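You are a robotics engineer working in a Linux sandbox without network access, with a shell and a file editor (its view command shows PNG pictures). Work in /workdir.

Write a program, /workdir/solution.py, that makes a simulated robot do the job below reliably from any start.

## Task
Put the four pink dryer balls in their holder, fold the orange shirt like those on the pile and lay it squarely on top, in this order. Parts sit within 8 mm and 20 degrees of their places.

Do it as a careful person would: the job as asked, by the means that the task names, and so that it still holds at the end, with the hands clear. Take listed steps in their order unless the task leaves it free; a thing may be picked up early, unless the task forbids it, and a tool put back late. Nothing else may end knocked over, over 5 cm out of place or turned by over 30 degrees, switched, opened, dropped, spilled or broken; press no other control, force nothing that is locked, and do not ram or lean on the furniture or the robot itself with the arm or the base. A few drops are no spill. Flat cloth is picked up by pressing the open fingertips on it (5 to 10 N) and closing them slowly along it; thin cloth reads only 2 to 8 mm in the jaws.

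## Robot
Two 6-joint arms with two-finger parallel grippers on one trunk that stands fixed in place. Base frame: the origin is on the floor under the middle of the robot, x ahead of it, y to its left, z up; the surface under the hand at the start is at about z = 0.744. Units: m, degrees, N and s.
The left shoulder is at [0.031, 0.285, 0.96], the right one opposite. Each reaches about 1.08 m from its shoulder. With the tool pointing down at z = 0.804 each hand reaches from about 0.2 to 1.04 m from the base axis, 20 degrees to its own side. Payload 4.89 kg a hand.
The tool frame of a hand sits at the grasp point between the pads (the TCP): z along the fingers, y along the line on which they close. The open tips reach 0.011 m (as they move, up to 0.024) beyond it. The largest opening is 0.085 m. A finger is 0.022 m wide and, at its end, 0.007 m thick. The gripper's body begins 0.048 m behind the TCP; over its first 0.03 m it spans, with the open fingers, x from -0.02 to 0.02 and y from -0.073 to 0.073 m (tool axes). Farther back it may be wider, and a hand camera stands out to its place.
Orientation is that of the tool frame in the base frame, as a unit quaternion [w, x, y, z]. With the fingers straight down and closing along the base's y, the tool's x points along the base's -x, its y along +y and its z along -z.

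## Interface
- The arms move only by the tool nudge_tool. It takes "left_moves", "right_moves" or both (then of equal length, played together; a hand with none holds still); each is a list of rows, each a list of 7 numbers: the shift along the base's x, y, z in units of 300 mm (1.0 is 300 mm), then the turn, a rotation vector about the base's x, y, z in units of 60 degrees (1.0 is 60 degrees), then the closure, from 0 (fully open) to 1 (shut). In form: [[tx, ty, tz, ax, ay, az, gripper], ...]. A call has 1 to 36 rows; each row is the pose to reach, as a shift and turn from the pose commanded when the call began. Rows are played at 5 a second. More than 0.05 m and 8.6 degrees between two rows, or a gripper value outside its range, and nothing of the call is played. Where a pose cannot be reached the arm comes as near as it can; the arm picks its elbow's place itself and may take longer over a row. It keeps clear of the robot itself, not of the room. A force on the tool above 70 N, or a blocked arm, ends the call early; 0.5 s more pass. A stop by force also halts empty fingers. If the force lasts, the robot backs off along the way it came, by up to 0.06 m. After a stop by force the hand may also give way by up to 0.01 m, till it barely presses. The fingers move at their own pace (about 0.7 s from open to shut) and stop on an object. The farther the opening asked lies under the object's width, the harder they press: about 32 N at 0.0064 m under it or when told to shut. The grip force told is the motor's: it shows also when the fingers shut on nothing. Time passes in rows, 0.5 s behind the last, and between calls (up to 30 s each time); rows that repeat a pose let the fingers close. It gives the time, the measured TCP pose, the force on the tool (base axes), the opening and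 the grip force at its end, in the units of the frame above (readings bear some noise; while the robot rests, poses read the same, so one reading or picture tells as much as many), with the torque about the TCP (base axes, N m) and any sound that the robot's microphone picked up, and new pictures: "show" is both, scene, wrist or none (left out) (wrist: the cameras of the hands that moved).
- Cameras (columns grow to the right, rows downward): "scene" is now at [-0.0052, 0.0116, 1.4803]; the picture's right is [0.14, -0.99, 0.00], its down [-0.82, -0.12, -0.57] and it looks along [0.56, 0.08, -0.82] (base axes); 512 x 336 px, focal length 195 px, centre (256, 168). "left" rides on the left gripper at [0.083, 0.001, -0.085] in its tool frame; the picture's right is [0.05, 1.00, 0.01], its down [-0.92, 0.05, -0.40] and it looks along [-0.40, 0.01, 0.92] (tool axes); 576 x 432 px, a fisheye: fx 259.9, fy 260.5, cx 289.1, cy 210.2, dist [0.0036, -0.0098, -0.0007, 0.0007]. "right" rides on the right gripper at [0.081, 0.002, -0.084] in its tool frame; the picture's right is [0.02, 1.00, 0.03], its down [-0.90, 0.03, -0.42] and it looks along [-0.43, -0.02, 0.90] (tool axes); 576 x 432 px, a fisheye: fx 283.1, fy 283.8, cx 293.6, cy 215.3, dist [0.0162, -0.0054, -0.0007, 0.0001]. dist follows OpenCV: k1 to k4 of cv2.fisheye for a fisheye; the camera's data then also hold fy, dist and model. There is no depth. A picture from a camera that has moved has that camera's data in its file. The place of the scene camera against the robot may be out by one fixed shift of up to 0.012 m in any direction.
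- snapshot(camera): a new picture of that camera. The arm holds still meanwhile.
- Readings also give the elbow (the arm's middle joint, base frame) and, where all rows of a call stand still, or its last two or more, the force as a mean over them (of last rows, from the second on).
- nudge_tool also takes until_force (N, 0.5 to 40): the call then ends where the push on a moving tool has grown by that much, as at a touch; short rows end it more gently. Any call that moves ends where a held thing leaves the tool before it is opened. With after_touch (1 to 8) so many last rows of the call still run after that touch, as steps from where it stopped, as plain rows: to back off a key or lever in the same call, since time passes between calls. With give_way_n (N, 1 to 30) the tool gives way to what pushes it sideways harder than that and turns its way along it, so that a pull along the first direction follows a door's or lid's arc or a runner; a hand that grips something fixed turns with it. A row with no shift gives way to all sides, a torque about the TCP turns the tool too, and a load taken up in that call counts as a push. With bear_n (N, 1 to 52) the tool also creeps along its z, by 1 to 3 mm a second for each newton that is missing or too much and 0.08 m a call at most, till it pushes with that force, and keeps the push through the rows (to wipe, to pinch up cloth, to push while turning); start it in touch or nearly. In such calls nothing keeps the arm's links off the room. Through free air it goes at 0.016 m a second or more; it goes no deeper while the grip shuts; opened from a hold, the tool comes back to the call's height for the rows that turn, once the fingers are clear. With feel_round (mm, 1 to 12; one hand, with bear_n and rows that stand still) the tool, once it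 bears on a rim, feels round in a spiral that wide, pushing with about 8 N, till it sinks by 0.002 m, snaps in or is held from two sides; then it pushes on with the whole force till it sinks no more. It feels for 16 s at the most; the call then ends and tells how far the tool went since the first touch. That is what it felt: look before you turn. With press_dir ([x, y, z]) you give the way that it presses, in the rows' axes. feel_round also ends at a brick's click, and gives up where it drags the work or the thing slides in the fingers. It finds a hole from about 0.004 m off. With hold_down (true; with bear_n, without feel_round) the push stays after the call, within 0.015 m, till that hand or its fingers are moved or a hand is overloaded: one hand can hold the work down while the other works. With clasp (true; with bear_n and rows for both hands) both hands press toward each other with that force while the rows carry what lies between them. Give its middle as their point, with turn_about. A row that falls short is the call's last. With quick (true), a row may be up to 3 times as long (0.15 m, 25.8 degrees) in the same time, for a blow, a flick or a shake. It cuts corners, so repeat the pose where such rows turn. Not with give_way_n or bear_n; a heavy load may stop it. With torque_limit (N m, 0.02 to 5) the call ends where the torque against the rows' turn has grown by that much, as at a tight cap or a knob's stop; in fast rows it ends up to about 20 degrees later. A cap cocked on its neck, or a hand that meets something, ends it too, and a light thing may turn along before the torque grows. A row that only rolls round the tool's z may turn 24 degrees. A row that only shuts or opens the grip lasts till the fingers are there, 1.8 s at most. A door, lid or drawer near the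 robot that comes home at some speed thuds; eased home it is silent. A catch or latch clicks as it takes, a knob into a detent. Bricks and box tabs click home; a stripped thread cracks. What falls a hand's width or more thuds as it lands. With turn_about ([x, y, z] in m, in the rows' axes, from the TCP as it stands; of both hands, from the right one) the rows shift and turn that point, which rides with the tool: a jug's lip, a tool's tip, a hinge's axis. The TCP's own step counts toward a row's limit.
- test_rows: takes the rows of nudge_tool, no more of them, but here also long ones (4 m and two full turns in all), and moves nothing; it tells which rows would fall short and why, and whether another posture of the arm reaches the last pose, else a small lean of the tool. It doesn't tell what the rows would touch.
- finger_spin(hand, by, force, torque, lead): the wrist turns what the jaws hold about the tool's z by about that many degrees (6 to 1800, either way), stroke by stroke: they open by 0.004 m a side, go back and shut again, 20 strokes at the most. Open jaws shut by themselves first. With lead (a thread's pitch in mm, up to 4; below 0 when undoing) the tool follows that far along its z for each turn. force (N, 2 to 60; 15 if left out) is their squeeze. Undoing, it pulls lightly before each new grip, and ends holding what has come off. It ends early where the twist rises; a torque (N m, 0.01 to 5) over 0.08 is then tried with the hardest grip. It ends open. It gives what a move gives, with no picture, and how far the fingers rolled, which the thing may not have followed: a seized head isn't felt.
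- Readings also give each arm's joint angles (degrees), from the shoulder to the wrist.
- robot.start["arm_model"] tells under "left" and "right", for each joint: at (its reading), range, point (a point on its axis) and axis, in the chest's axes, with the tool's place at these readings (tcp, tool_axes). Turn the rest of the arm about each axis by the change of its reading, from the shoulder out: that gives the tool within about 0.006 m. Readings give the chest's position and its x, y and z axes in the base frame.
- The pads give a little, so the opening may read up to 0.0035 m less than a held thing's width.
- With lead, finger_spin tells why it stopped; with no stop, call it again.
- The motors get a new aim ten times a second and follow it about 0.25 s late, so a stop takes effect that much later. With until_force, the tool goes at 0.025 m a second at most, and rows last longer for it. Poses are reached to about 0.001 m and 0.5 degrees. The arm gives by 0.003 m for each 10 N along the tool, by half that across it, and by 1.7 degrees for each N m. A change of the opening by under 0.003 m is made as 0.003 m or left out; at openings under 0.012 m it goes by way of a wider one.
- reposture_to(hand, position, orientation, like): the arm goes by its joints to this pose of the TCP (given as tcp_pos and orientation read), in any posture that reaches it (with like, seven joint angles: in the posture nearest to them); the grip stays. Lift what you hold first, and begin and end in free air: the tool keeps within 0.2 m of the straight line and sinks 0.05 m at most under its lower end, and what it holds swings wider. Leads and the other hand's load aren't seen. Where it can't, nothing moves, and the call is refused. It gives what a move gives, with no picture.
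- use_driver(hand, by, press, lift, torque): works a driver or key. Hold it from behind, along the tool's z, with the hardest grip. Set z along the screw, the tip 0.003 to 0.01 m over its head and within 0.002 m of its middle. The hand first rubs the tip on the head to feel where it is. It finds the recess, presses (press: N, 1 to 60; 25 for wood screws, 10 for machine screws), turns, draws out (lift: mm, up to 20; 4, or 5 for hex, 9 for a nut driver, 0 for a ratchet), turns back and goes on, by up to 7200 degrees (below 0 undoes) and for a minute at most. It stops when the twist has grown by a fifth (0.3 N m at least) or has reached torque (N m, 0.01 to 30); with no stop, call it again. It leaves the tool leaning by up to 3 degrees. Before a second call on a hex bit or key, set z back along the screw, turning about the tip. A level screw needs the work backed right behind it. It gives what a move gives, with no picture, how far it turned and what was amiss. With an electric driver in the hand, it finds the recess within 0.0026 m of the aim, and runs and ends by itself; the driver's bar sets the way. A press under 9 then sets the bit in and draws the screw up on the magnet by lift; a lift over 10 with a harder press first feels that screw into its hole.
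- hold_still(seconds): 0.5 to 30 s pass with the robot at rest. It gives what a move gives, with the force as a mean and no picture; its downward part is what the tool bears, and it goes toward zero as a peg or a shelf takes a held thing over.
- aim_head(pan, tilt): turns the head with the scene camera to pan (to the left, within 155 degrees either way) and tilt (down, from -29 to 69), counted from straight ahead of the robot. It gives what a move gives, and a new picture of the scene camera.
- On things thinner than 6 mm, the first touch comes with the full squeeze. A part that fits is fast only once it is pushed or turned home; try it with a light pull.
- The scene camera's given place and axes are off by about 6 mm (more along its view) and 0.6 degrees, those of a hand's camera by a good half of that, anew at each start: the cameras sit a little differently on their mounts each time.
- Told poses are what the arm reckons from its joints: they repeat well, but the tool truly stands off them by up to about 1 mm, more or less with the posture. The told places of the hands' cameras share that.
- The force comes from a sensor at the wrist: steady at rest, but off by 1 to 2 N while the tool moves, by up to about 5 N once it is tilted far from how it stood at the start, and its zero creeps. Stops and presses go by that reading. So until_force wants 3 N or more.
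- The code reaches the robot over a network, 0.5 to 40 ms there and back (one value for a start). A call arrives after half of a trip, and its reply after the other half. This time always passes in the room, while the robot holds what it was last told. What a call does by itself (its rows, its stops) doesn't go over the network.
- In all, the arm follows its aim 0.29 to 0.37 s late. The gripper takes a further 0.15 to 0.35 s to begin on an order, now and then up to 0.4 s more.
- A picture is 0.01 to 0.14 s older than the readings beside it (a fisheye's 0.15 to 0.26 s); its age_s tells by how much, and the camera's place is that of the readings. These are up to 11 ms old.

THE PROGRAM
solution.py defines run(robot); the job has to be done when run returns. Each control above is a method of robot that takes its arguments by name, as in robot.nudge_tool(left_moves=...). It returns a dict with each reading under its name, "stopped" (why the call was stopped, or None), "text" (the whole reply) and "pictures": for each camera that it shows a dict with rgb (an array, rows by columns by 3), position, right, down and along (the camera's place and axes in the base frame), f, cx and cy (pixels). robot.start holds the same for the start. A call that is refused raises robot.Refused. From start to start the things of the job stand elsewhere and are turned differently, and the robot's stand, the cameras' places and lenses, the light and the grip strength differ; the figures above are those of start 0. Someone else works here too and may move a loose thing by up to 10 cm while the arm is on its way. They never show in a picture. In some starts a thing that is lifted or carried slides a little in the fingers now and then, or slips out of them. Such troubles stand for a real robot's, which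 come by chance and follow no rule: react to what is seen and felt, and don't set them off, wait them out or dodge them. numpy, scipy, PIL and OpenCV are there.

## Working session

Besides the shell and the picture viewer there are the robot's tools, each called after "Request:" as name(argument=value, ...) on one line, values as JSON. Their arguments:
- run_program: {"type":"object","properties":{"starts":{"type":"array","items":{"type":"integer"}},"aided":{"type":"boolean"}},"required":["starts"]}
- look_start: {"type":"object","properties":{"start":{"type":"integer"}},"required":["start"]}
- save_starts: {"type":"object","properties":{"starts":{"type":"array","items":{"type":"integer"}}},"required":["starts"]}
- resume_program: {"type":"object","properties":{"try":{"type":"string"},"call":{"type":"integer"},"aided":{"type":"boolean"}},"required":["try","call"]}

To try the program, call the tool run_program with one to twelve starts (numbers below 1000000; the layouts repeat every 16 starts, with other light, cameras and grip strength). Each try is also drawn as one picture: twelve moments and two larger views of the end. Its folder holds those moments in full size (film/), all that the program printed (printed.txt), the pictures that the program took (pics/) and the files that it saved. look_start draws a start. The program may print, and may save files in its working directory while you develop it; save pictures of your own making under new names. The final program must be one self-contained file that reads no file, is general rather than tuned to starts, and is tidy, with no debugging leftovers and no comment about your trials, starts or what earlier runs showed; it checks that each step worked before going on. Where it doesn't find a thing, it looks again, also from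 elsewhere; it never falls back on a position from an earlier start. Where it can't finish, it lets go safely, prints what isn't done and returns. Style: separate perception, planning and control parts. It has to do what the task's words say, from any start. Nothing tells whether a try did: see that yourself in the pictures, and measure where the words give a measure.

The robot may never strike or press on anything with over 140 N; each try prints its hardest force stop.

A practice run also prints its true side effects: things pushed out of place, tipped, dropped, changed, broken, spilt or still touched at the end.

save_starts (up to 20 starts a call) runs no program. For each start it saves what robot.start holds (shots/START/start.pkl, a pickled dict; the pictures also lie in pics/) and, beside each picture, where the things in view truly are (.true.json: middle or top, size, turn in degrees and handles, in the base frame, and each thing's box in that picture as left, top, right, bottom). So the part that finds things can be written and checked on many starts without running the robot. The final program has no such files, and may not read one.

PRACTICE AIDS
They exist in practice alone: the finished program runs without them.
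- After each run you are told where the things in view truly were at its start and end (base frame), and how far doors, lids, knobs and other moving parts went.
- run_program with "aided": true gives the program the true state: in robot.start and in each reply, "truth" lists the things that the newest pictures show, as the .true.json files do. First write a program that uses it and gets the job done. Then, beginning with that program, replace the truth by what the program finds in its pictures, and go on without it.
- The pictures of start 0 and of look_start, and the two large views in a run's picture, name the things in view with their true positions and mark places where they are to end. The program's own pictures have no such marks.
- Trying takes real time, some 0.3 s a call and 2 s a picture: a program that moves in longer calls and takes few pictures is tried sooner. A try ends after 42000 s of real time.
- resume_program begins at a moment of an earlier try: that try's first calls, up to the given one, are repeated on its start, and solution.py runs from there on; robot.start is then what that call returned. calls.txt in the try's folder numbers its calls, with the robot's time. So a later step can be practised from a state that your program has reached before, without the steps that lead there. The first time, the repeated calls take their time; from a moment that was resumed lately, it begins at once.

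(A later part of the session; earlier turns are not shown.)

View /workdir/pics/m.png

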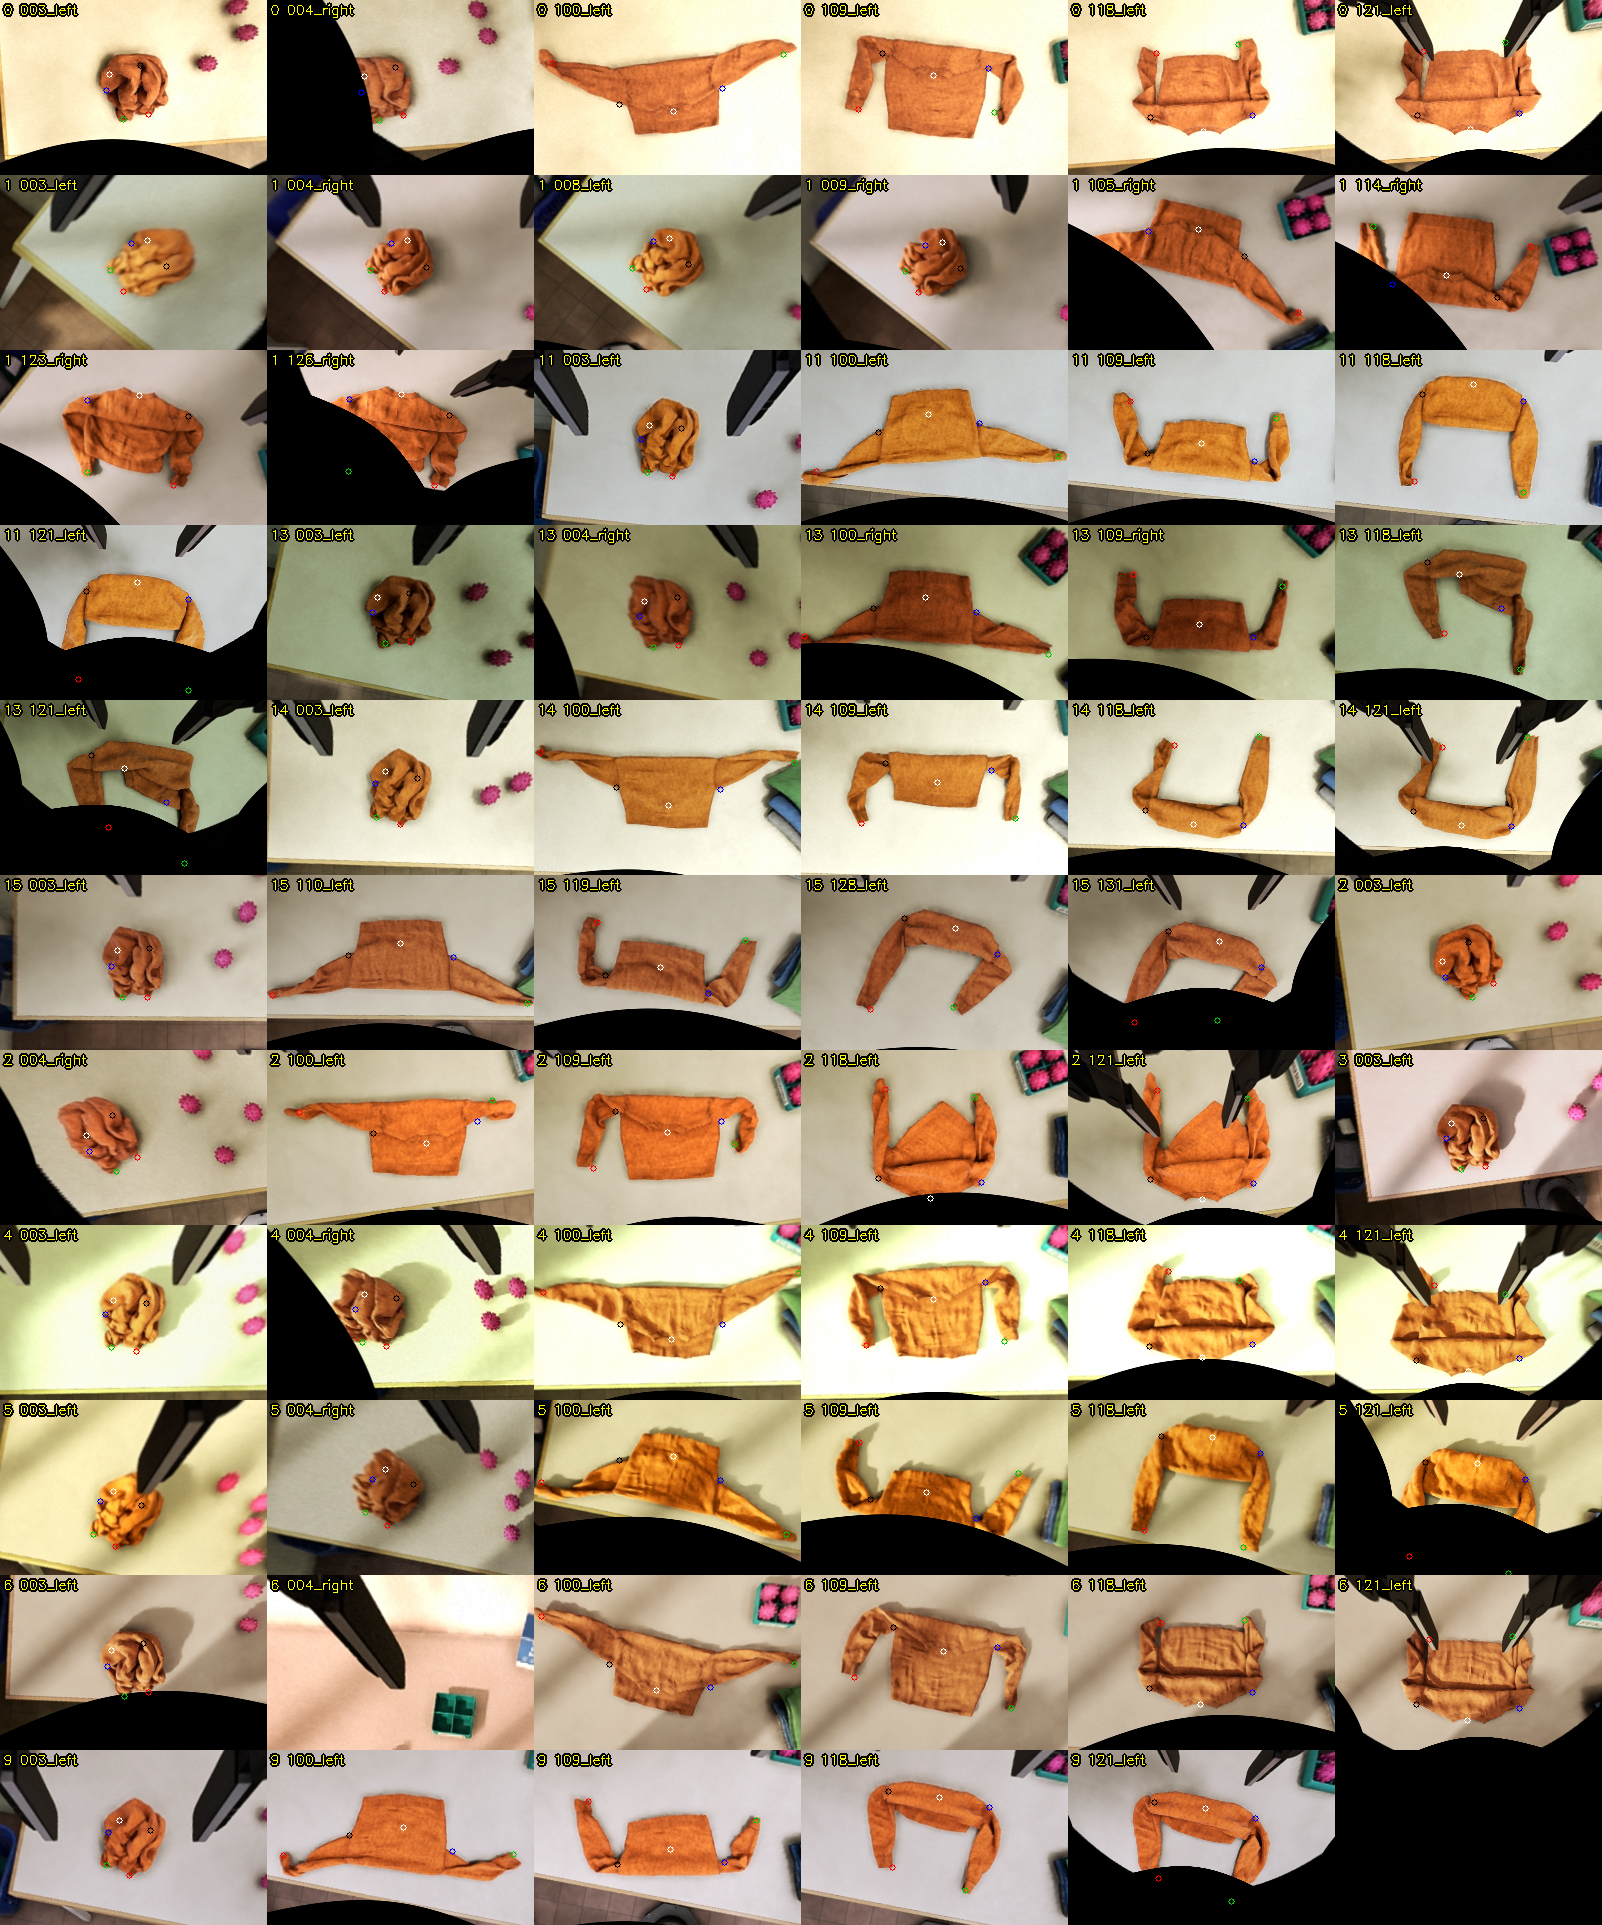

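```bash
cd /workdir/dev; wc -l src/*.py exp/*.py *.py; cat src/00_head.py src/10_percept.py
```

```text
    86 src/00_head.py
   235 src/10_percept.py
    41 src/12_percept_shirt.py
    96 src/20_plan.py
    80 src/22_plan_shirt.py
   124 src/30_control.py
   269 src/40_job.py
   115 src/45_shirt.py
     5 exp/balls.py
    20 exp/cl.py
    57 exp/e3.py
    27 exp/e4.py
    11 exp/pre.py
    56 base0.py
    12 build.py
    29 cam0.py
    41 debug.py
     4 ed.py
  1046 lib.py
    15 mont.py
    14 sheet.py
    16 tops.py
    32 util.py
  2431 total
"""Put four dryer balls in their holder, then unfold, fold and stack a toddler shirt.

The file has five parts: geometry, perception, planning, control and the job itself.
Lengths are in metres, angles in degrees, places in the robot's base frame.
"""
from collections import namedtuple

import cv2
import numpy as np
from scipy.spatial import cKDTree
from scipy.spatial.transform import Rotation

HANDS = ("left", "right")
SIDE = {"left": 1.0, "right": -1.0}
OTHER = {"left": "right", "right": "left"}
NOMINAL_TABLE_Z = 0.744
FULL_GAP = 0.085
FINGER_WIDTH = 0.022
FINGER_THICKNESS = 0.007
UP = np.array([0.0, 0.0, 1.0])


class Stuck(Exception):
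    """A step of the job cannot be completed."""


# ======================================================================================
# Geometry
# ======================================================================================

Pose = namedtuple("Pose", "pos rot gap", defaults=(None, None, None))
Box = namedtuple("Box", "centre size yaw")


def unit(vector):
    vector = np.asarray(vector, float)
    return vector / (np.linalg.norm(vector) + 1e-12)


def distance(a, b):
    return float(np.linalg.norm(np.asarray(a, float) - b))


def heading(yaw):
    return np.array([np.cos(np.radians(yaw)), np.sin(np.radians(yaw))])


def yaw_of(vector):
    return float(np.degrees(np.arctan2(vector[1], vector[0])))


def wrap(angle, period=360.0):
    return (angle + period / 2) % period - period / 2


def left_of(vector):
    return np.array([-vector[1], vector[0]])


def at(point, z):
    return np.array([point[0], point[1], z], float)


def turn(axis, angle):
    return cv2.Rodrigues(unit(axis) * np.radians(angle))[0]


def turn_between(start, end):
    """Rotation vector, in degrees and base axes, that takes one orientation to another."""
    return Rotation.from_matrix(end @ start.T).as_rotvec(degrees=True)


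def tool_axes(yaw, lean=0.0, roll=0.0):
    """Fingers down and closing across `yaw`, the camera on the side away from `yaw`.

    `lean` swings the fingertips toward `yaw`, `roll` swings them to the left of it.
    """
    return (turn(UP, yaw) @ turn([1, 0, 0], roll) @ turn([0, 1, 0], -lean)
            @ np.diag([-1.0, 1.0, -1.0]))


def tip_reach(gap):
    """How far the fingertips stand beyond the TCP; they swing forward as they close."""
    return float(np.sqrt(0.057 ** 2 - (gap / 2 - 0.005) ** 2)) - 0.0325


# ======================================================================================
# Perception
# ======================================================================================

# hue from, hue to, least saturation, least value
COLOURS = {
    "pink": (295, 356, 0.33, 0.10),
    "teal": (150, 200, 0.42, 0.05),
    "orange": (0, 48, 0.42, 0.07),
    "green": (70, 150, 0.25, 0.08),
}
BALL_RADIUS = 0.025
HOLDER_HEIGHT = 0.026
PILE_HEIGHT = 0.072


class Grid:
    """A square, level raster of the table: columns run along x and rows along y."""

    def __init__(self, centre, half, cell):
        self.cell = cell
        self.count = int(round(2 * half / cell))
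        self.origin = np.asarray(centre[:2], float) - half

    def places(self):
        steps = np.arange(self.count)
        return self.to_base(np.stack(np.meshgrid(steps, steps), -1))

    def to_base(self, cells):
        return self.origin + np.asarray(cells, float) * self.cell

    def to_cells(self, places):
        return (np.asarray(places, float) - self.origin) / self.cell

    def sample(self, image, places):
        cells = np.clip(np.round(self.to_cells(places)).astype(int), 0, self.count - 1)
        return image[cells[..., 1], cells[..., 0]]

    def disc(self, diameter):
        size = int(diameter / self.cell) | 1
        return cv2.getStructuringElement(cv2.MORPH_ELLIPSE, (size, size))


class View:
    """One picture with its camera model."""

    def __init__(self, picture):
        self.rgb = np.ascontiguousarray(picture["rgb"], np.uint8)
        self.pos = np.array(picture["position"], float)
        self.axes = np.array([picture["right"], picture["down"], picture["along"]], float)
        self.focal = np.array([picture["f"], picture.get("fy", picture["f"])], float)
        self.middle = np.array([picture["cx"], picture["cy"]], float)
        self.fisheye = picture.get("model") == "fisheye"
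        self.dist = np.array(picture["dist"], float) if self.fisheye else None
        self.hsv = cv2.cvtColor(self._balanced(), cv2.COLOR_RGB2HSV)

    def _balanced(self):
        """The picture with its colour cast removed; pale, bright surfaces count as white."""
        image = cv2.GaussianBlur(self.rgb, (0, 0), 0.7).astype(np.float32) / 255
        pixels = image[::4, ::4].reshape(-1, 3)
        top = pixels.max(1)
        pale = pixels[(top > 0.5 * np.percentile(top, 95)) & (pixels.min(1) > 0.58 * top)]
        if len(pale) > 200:
            cast = np.median(pale / pale.mean(1, keepdims=True), axis=0)
            image = image / cast.astype(np.float32)
        return image

    def _bend(self, angle):
        k, square = self.dist, angle * angle
        return angle * (1 + square * (k[0] + square * (k[1] + square * (k[2] + square * k[3]))))

    def project(self, points):
        local = (np.asarray(points, float) - self.pos) @ self.axes.T
        if self.fisheye:
            radius = np.hypot(local[..., 0], local[..., 1]) + 1e-12
            scale = self._bend(np.minimum(np.arctan2(radius, local[..., 2]), 1.6)) / radius
        else:
            scale = 1 / np.maximum(local[..., 2], 1e-3)
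        return local[..., :2] * scale[..., None] * self.focal + self.middle

    def rays(self, pixels):
        plane = (np.asarray(pixels, float) - self.middle) / self.focal
        radius = np.linalg.norm(plane, axis=-1) + 1e-12
        angle = radius if self.fisheye else np.arctan(radius)
        if self.fisheye:
            for _ in range(6):
                angle = angle + radius - self._bend(angle)
        across = plane * (np.sin(angle) / radius)[..., None]
        return np.concatenate([across, np.cos(angle)[..., None]], -1) @ self.axes

    def colour(self, name):
        low, high, saturation, value = COLOURS[name]
        hue, sat, val = cv2.split(self.hsv)
        found = (hue >= low) & (hue <= high) & (sat >= saturation) & (val >= value)
        return found.astype(np.float32)

    def from_above(self, image, grid, z):
        """`image` as it falls on the level plane at height z."""
        places = grid.places()
        pixels = self.project(np.dstack([places, np.full(places.shape[:2], z)]))
        return cv2.remap(image, pixels.astype(np.float32), None, cv2.INTER_LINEAR)


def outlines(mask):
    """Outer outlines of a mask's blobs, the largest first."""
    found, _ = cv2.findContours(mask.astype(np.uint8), cv2.RETR_EXTERNAL, cv2.CHAIN_APPROX_NONE)
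    return sorted(found, key=cv2.contourArea, reverse=True)


def find_balls(view, grid, table_z):
    """Middles of the pink balls."""
    mask = view.from_above(view.colour("pink"), grid, table_z + BALL_RADIUS)
    disc = grid.disc(1.7 * BALL_RADIUS).astype(np.float32)
    filled = cv2.filter2D(mask, -1, disc / disc.sum())
    score = cv2.GaussianBlur(filled, (0, 0), 0.005 / grid.cell)
    places, balls = grid.places(), []
    while score.max() > 0.45 and len(balls) < 8:
        peak = places[np.unravel_index(score.argmax(), score.shape)]
        away = np.linalg.norm(places - peak, axis=-1)
        weight = mask * (away < 1.15 * BALL_RADIUS)
        balls.append((places * weight[..., None]).sum((0, 1)) / weight.sum())
        score[away < 1.6 * BALL_RADIUS] = 0
    return balls


def find_block(view, grid, silhouette, levels, sides):
    """Footprint of an upright, square block: what its silhouette covers on all `levels`."""
    silhouette = cv2.medianBlur(silhouette, 3)
    footprint = np.ones((grid.count, grid.count), np.uint8)
    for z in levels:
        mask = (view.from_above(silhouette, grid, z) > 0.5).astype(np.uint8)
        mask = cv2.morphologyEx(mask, cv2.MORPH_CLOSE, grid.disc(0.012))
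        hulls = np.zeros_like(mask)
        for outline in outlines(mask)[:6]:
            cv2.fillConvexPoly(hulls, cv2.convexHull(outline), 1)
        footprint &= hulls
    for outline in outlines(footprint):
        centre, size, yaw = cv2.minAreaRect(outline)
        full = cv2.contourArea(outline) > 0.8 * size[0] * size[1]
        size = (np.array(size) + 0.5) * grid.cell
        if full and sides[0] < size.min() and size.max() < min(sides[1], 1.25 * size.min()):
            return Box(grid.to_base(centre), size, yaw)
    return None


def find_holder(view, grid, table_z):
    """The teal holder; the deep shade round balls in its cells belongs to it."""
    teal = view.colour("teal")
    _, labels = cv2.connectedComponents(((view.hsv[..., 2] < 0.16) & (teal == 0)).astype(np.uint8))
    fingers = np.isin(labels, np.append(labels[-1], 0))
    shade = cv2.dilate(cv2.medianBlur(teal, 3), np.ones((25, 25))) * ~fingers
    return find_block(view, grid, np.maximum(teal, shade), (table_z + 0.002, table_z + HOLDER_HEIGHT),
                      (0.095, 0.16))


def find_pile(view, grid, table_z):
    """The top shirt of the pile."""
    levels = (table_z + PILE_HEIGHT - 0.016, table_z + PILE_HEIGHT - 0.004)
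    return find_block(view, grid, view.colour("green"), levels, (0.14, 0.24))


class Table:
    """The table's top: a corner at its near left, its height and the way it is turned."""

    LENGTH = 1.38
    DEPTH = 0.72

    def __init__(self, corner, yaw, z):
        self.corner, self.yaw, self.z = corner, yaw, z
        self.inward = heading(yaw)
        self.rightward = -left_of(self.inward)

    def depth_of(self, places):
        return (np.asarray(places)[..., :2] - self.corner) @ self.inward

    def margin(self, places):
        """How far places lie inside the top's edges."""
        deep = self.depth_of(places)
        along = (np.asarray(places)[..., :2] - self.corner) @ self.rightward
        return np.minimum(np.minimum(deep, self.DEPTH - deep), np.minimum(along, self.LENGTH - along))


def find_table(views, table_z, things):
    """The near and left edges: the strongest dark-to-bright lines outside the things on it."""
    grid = Grid(np.mean(things, axis=0), 1.1, 0.004)
    slopes = np.zeros((grid.count, grid.count, 2), np.float32)
    for view in views:
        plain = view.from_above(view.rgb.min(2).astype(np.float32), grid, table_z)
        light = cv2.GaussianBlur(np.log(plain + 25), (0, 0), 1.0)
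        slope = np.dstack([cv2.Sobel(light, cv2.CV_32F, 1, 0), cv2.Sobel(light, cv2.CV_32F, 0, 1)])
        slopes += slope / np.maximum(np.linalg.norm(slope, axis=-1, keepdims=True), 1.2)

    def strongest(anchor, inward, offsets, span):
        places = anchor + offsets[:, None, None] * inward + span[None, :, None] * left_of(inward)
        slope = grid.sample(slopes, places)
        score = np.maximum(slope @ inward - 3 * np.abs(slope @ left_of(inward)), 0).mean(1)
        return score.max(), anchor + offsets[score.argmax()] * inward

    middle, near = np.mean(things, axis=0), []
    for yaw in np.arange(-45, 45.1, 0.5):
        first = ((things - middle) @ heading(yaw)).min()
        near.append((*strongest(middle, heading(yaw), first - np.arange(0.02, 0.4, 0.004),
                                np.arange(-0.5, 0.7, 0.015)), yaw))
    near_score, on_near, yaw = max(near, key=lambda line: line[0])
    rightward = -left_of(heading(yaw))
    first = ((things - middle) @ rightward).min()
    left_score, corner = strongest(on_near, rightward, first - np.arange(0.1, 0.65, 0.004),
                                   np.arange(0.02, 0.6, 0.01))
    return Table(corner, yaw, table_z) if min(near_score, left_score) > 0.15 else None


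def find_heap(view, grid, table_z):
    """Middle of the orange shirt, however it lies."""
    bright = view.colour("orange") * (view.hsv[..., 1] > 0.58) * (view.hsv[..., 2] > 0.3)
    mask = (view.from_above(bright, grid, table_z + 0.03) > 0.5).astype(np.uint8)
    mask = cv2.morphologyEx(mask, cv2.MORPH_CLOSE, grid.disc(0.02))
    mask = cv2.morphologyEx(mask, cv2.MORPH_OPEN, grid.disc(0.06))
    pale = view.from_above((view.hsv[..., 1] < 0.3).astype(np.float32), grid, table_z + 0.03)
    for outline in outlines(mask):
        blob = cv2.drawContours(np.zeros_like(mask), [outline], -1, 1, -1)
        around = cv2.dilate(blob, grid.disc(0.1)) > cv2.dilate(blob, grid.disc(0.04))
        if 0.01 < blob.sum() * grid.cell ** 2 < 0.2 and pale[around].mean() > 0.55:
            return grid.places()[blob > 0].mean(0)
    return None


def holder_in_place(view, holder, table_z):
    """Whether the part of the holder that a close view shows lies where it is expected."""
    grid = Grid(holder.centre, 0.2, 0.002)
    seen = grid.places()[view.from_above(view.colour("teal"), grid, table_z + HOLDER_HEIGHT) > 0.5]
    foot = view.pos[:2] + (seen - view.pos[:2]) * (view.pos[2] - table_z) / (view.pos[2] - table_z - HOLDER_HEIGHT)
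    outside = np.minimum(box_distance(holder, seen), box_distance(holder, foot))
    return len(seen) > 300 and np.mean(outside > 0.008) < 0.04
```

```bash
cd /workdir/dev; cat src/12_percept_shirt.py src/20_plan.py src/22_plan_shirt.py
```

```text
class Silhouette:
    """The shirt as it lies on the table, seen from above."""

    def __init__(self, view, table, centre, z):
        self.grid = grid = Grid(centre, 0.55, 0.002)
        orange = view.from_above(view.colour("orange"), grid, z) > 0.5
        mask = (orange & (table.margin(grid.places()) > 0.003)).astype(np.uint8)
        found = outlines(cv2.morphologyEx(mask, cv2.MORPH_OPEN, grid.disc(0.01)))
        self.mask = cv2.drawContours(np.zeros_like(mask), found[:1], -1, 1, -1)
        self.area = self.mask.sum() * grid.cell ** 2
        self.places = grid.places()[self.mask > 0]
        self.outline = grid.to_base(found[0][:, 0]) if found else np.zeros((0, 2))
        inside = cv2.distanceTransform(self.mask, cv2.DIST_L2, 5)
        outside = cv2.distanceTransform(1 - self.mask, cv2.DIST_L2, 5)
        self.depths = (inside - outside - (self.mask - 0.5)) * grid.cell

    def depth(self, places):
        """How far places lie inside the outline."""
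        return self.grid.sample(self.depths, places)

    def far_end(self, anchor):
        """A place just inside the end that is farthest from `anchor`, and the way inward."""
        away = np.linalg.norm(self.places - anchor, axis=1)
        end = self.places[away.argmax()]
        near_end = np.linalg.norm(self.places - end, axis=1) < 0.08
        tip = self.places[near_end & (away > away.max() - 0.04)].mean(0)
        inner = self.places[np.linalg.norm(self.places - tip, axis=1) < 0.07].mean(0)
        return tip, yaw_of(inner - tip)


def hanging_length(view, hand_pos):
    """How far the shirt hangs below a hand, judged on the upright plane through that hand."""
    across = at(left_of(unit(hand_pos[:2] - view.pos[:2])), 0)
    drops, sides = np.arange(0, 0.9, 0.004), np.arange(-0.16, 0.16, 0.004)
    pixels = view.project(hand_pos - drops[:, None, None] * UP + sides[None, :, None] * across)
    mask = cv2.remap(view.colour("orange"), pixels.astype(np.float32), None, cv2.INTER_LINEAR) > 0.5
    mask = cv2.morphologyEx(mask.astype(np.uint8), cv2.MORPH_OPEN, np.ones((4, 4)))
    found = outlines(mask)
    return drops[found[0][:, 0, 1].max()] if found else 0.0


# ======================================================================================
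# Planning
# ======================================================================================

ARM_BASE = {hand: np.array([0.06, 0.42 * SIDE[hand], 0.96]) for hand in HANDS}
UPPER_ARM, FOREARM, WRIST_OFFSET, WRIST_LINK, HAND_LENGTH = 0.425, 0.392, 0.134, 0.1, 0.242

Posture = namedtuple("Posture", "stretch pitch swing roll wrist knuckle")


def posture(hand, pos, rot):
    """Elbow-up solution of an arm: shoulder-to-wrist distance, wrist angles and wrist places."""
    knuckle = pos - HAND_LENGTH * rot[:, 2]
    offset = knuckle - ARM_BASE[hand]
    radius = max(np.hypot(offset[0], offset[1]), WRIST_OFFSET + 1e-6)
    ahead = at(heading(yaw_of(offset) + SIDE[hand] * np.degrees(np.arcsin(WRIST_OFFSET / radius))), 0)
    across = at(left_of(ahead), 0)
    forward, sideways, upward = rot[:, 2] @ ahead, rot[:, 2] @ across, rot[2, 2]
    link = unit(forward * UP - upward * ahead)
    wrist = knuckle - WRIST_LINK * link
    out, height = (wrist - ARM_BASE[hand]) @ ahead, wrist[2] - ARM_BASE[hand][2]
    stretch = np.hypot(out, height) * np.sign(out)
    bend = (stretch ** 2 + FOREARM ** 2 - UPPER_ARM ** 2) / (2 * abs(stretch) * FOREARM + 1e-9)
    forearm = 90 - yaw_of((out, height)) + np.degrees(np.arccos(np.clip(bend, -1, 1)))
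    return Posture(stretch, forearm + yaw_of((-upward, forward)),
                   np.degrees(np.arcsin(np.clip(sideways, -1, 1))),
                   yaw_of((-link @ rot[:, 0], link @ rot[:, 1])), wrist, knuckle)


def reaches(hand, pos, rot, spare=0.015):
    arm = posture(hand, pos, rot)
    return (0.17 < arm.stretch < UPPER_ARM + FOREARM - spare and arm.pitch < 265
            and abs(arm.swing) < 70 and abs(arm.roll) < 165)


def outward_yaw(hand, place):
    """The way an arm points when its hand is over a place."""
    offset = np.asarray(place[:2]) - ARM_BASE[hand][:2]
    ratio = WRIST_OFFSET / max(np.linalg.norm(offset), 0.2)
    return yaw_of(offset) + SIDE[hand] * np.degrees(np.arcsin(ratio))


def viewpoint(hand, target, height, yaw=None):
    """A pose that puts the hand's camera as nearly over `target` as the arm allows."""
    yaw = outward_yaw(hand, target) if yaw is None else yaw
    for back in np.arange(0.12 * height, 0.6, 0.02):
        angle = np.degrees(np.arctan2(back, height))
        for lean in np.arange(max(angle - 20, 0), angle + 1, 5):
            rot = tool_axes(yaw, lean)
            pos = target + at(-back * heading(yaw), height) - rot @ [0.082, 0.0, -0.085]
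            if reaches(hand, pos, rot):
                return Pose(pos, rot)
    return Pose(target + height * UP, tool_axes(yaw))


def box_distance(box, places):
    """Distance of places from a box's footprint, negative inside."""
    along = heading(box.yaw)
    local = np.abs((np.asarray(places)[..., :2] - box.centre) @ np.array([along, left_of(along)]).T)
    beyond = local - box.size / 2
    return np.linalg.norm(np.maximum(beyond, 0), axis=-1) + np.minimum(beyond.max(-1), 0)


def holder_cells(holder):
    reach = (holder.size.mean() - 0.004) / 4 * np.sqrt(2)
    return [holder.centre + reach * heading(holder.yaw + 45 + 90 * k) for k in range(4)]


def best_orientation(hand, pos, cost_of_yaw, most_lean):
    """The cheapest orientation with level jaws that reaches `pos` and the air above it."""
    best, least = None, np.inf
    outward = outward_yaw(hand, pos)
    for yaw in outward + np.arange(-90, 91, 7.5):
        for lean in np.arange(0, most_lean + 1, 5):
            rot = tool_axes(yaw, lean)
            if reaches(hand, pos, rot) and reaches(hand, pos + 0.06 * UP, rot):
                cost = cost_of_yaw(yaw) + lean / 30 + abs(yaw - outward) / 150
                if cost < least:
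                    best, least = rot, cost
                break
    return best


def plan_ball_grasp(hand, ball, room):
    """Orientation whose open fingers stay clear; `room` tells the free distance at places."""
    def crowding(yaw):
        spots = ball[:2] + np.outer([-0.065, -0.045, 0.045, 0.065], left_of(heading(yaw)))
        return max(0.0, 0.035 - room(spots).min()) / 0.01
    return best_orientation(hand, ball, crowding, 30)


def plan_ball_release(hand, cell, holder):
    """Orientation that puts the fingers in a cell's corners, between its neighbours."""
    return best_orientation(hand, cell, lambda yaw: (wrap(yaw - holder.yaw - 45, 90) / 35) ** 2, 55)


def leaned(hand, pos, rot, gap=None):
    """A pose at `pos`, its fingers swung outward from `rot` no more than reaching needs."""
    axis = at(-left_of(heading(outward_yaw(hand, pos))), 0)
    options = [turn(axis, angle) @ rot for angle in range(0, 101, 5)]
    for option in options:
        if reaches(hand, pos, option, 0.025):
            return Pose(pos, option, gap)
    return Pose(pos, min(options, key=lambda option: abs(posture(hand, pos, option).stretch)), gap)


def nearest_yaw(hand, place, yaw):
    """Of the two yaws that close the jaws along the same line, the easier one for the wrist."""
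    outward = outward_yaw(hand, place)
    return outward + wrap(yaw - outward, 180)


def reach_cost(hand, places, height=0.0):
    """Zero where a hand works at ease at a height over the table; steep where it cannot."""
    radius = np.linalg.norm(places - ARM_BASE[hand][:2], axis=-1)
    limit = np.interp(height, (0.0, 0.4, 0.6, 0.82), (1.04, 1.03, 0.98, 0.85))
    return (np.maximum(radius - limit + 0.17, 0) + 20 * np.maximum(radius - limit, 0)
            + 5 * np.maximum(0.38 - radius, 0))


def crowding_cost(clearance, wanted):
    """Grows as cloth comes nearer than `wanted` to other things or to the table's edges."""
    return np.maximum(wanted - clearance, 0) + 60 * np.maximum(0.015 - clearance, 0)


def table_places(table, step=0.02):
    deep, along = np.meshgrid(np.arange(0.02, table.DEPTH, step), np.arange(0.05, 1.1, step))
    return table.corner + deep.reshape(-1, 1) * table.inward + along.reshape(-1, 1) * table.rightward


def covering(polygon):
    """Places along a polygon's outline and inside it, dense enough to miss no obstacle."""
    polygon = np.asarray(polygon, float)
    rim = np.vstack([np.linspace(a, b, int(distance(a, b) / 0.07) + 1, endpoint=False)
                     for a, b in zip(polygon, np.roll(polygon, -1, axis=0))])
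    return np.vstack([rim, (rim[::4] + rim.mean(0)) / 2])


Trail = namedtuple("Trail", "cost holder start end")


def plan_trail(table, room, holder, length=0.42):
    """A stroke that trails the hanging shirt's tip out on the table, toward the free hand."""
    options = []
    starts = table_places(table)
    for swing in (0, -20, 20):
        way = SIDE[holder] * heading(table.yaw + 90 + swing)
        track = starts[:, None] + np.linspace(0, length, 7)[:, None] * way
        cost = (crowding_cost(np.minimum(room(track), table.margin(track)).min(1) - 0.11, 0.08)
                + reach_cost(holder, starts, 0.82) + reach_cost(holder, track[:, -1], 0.5)
                + 2 * reach_cost(OTHER[holder], track[:, 2]) + 0.05 * np.abs(track[:, 1, 1]) + abs(swing) / 2000)
        options.append(Trail(cost.min(), holder, *track[cost.argmin(), [0, -1]]))
    return min(options, key=lambda option: option.cost)


def plan_lay(table, room, span, drop, footprint, away):
    """Where two hands end, and the way they drag, to lay a hanging shirt on the table.

    `footprint` is the polygon that has to be free, as (sideways, behind the hands).
    """
    best = (np.inf,)
    ends = table_places(table)
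    for swing in range(-40, 41, 10):
        ahead = heading(table.yaw + swing)
        way, left = (ahead if away else -ahead), left_of(ahead)
        cloth = ends[:, None] + covering(footprint) @ np.array([left, -way])
        cost = (crowding_cost(room(cloth).min(1), 0.07) + crowding_cost(table.margin(cloth).min(1), 0.05)
                + 5 * np.maximum(table.depth_of(cloth).max(1) - table.DEPTH + 0.2, 0)
                + 0.05 * np.abs(ends[:, 1]) + abs(table.yaw + swing) / 1500)
        for hand in HANDS:
            grip = ends + SIDE[hand] * span / 2 * left
            cost += reach_cost(hand, grip) + reach_cost(hand, grip - drop * way, drop)
        best = min(best, (cost.min(), ends[cost.argmin()], way), key=lambda option: option[0])
    return best[1:]
```

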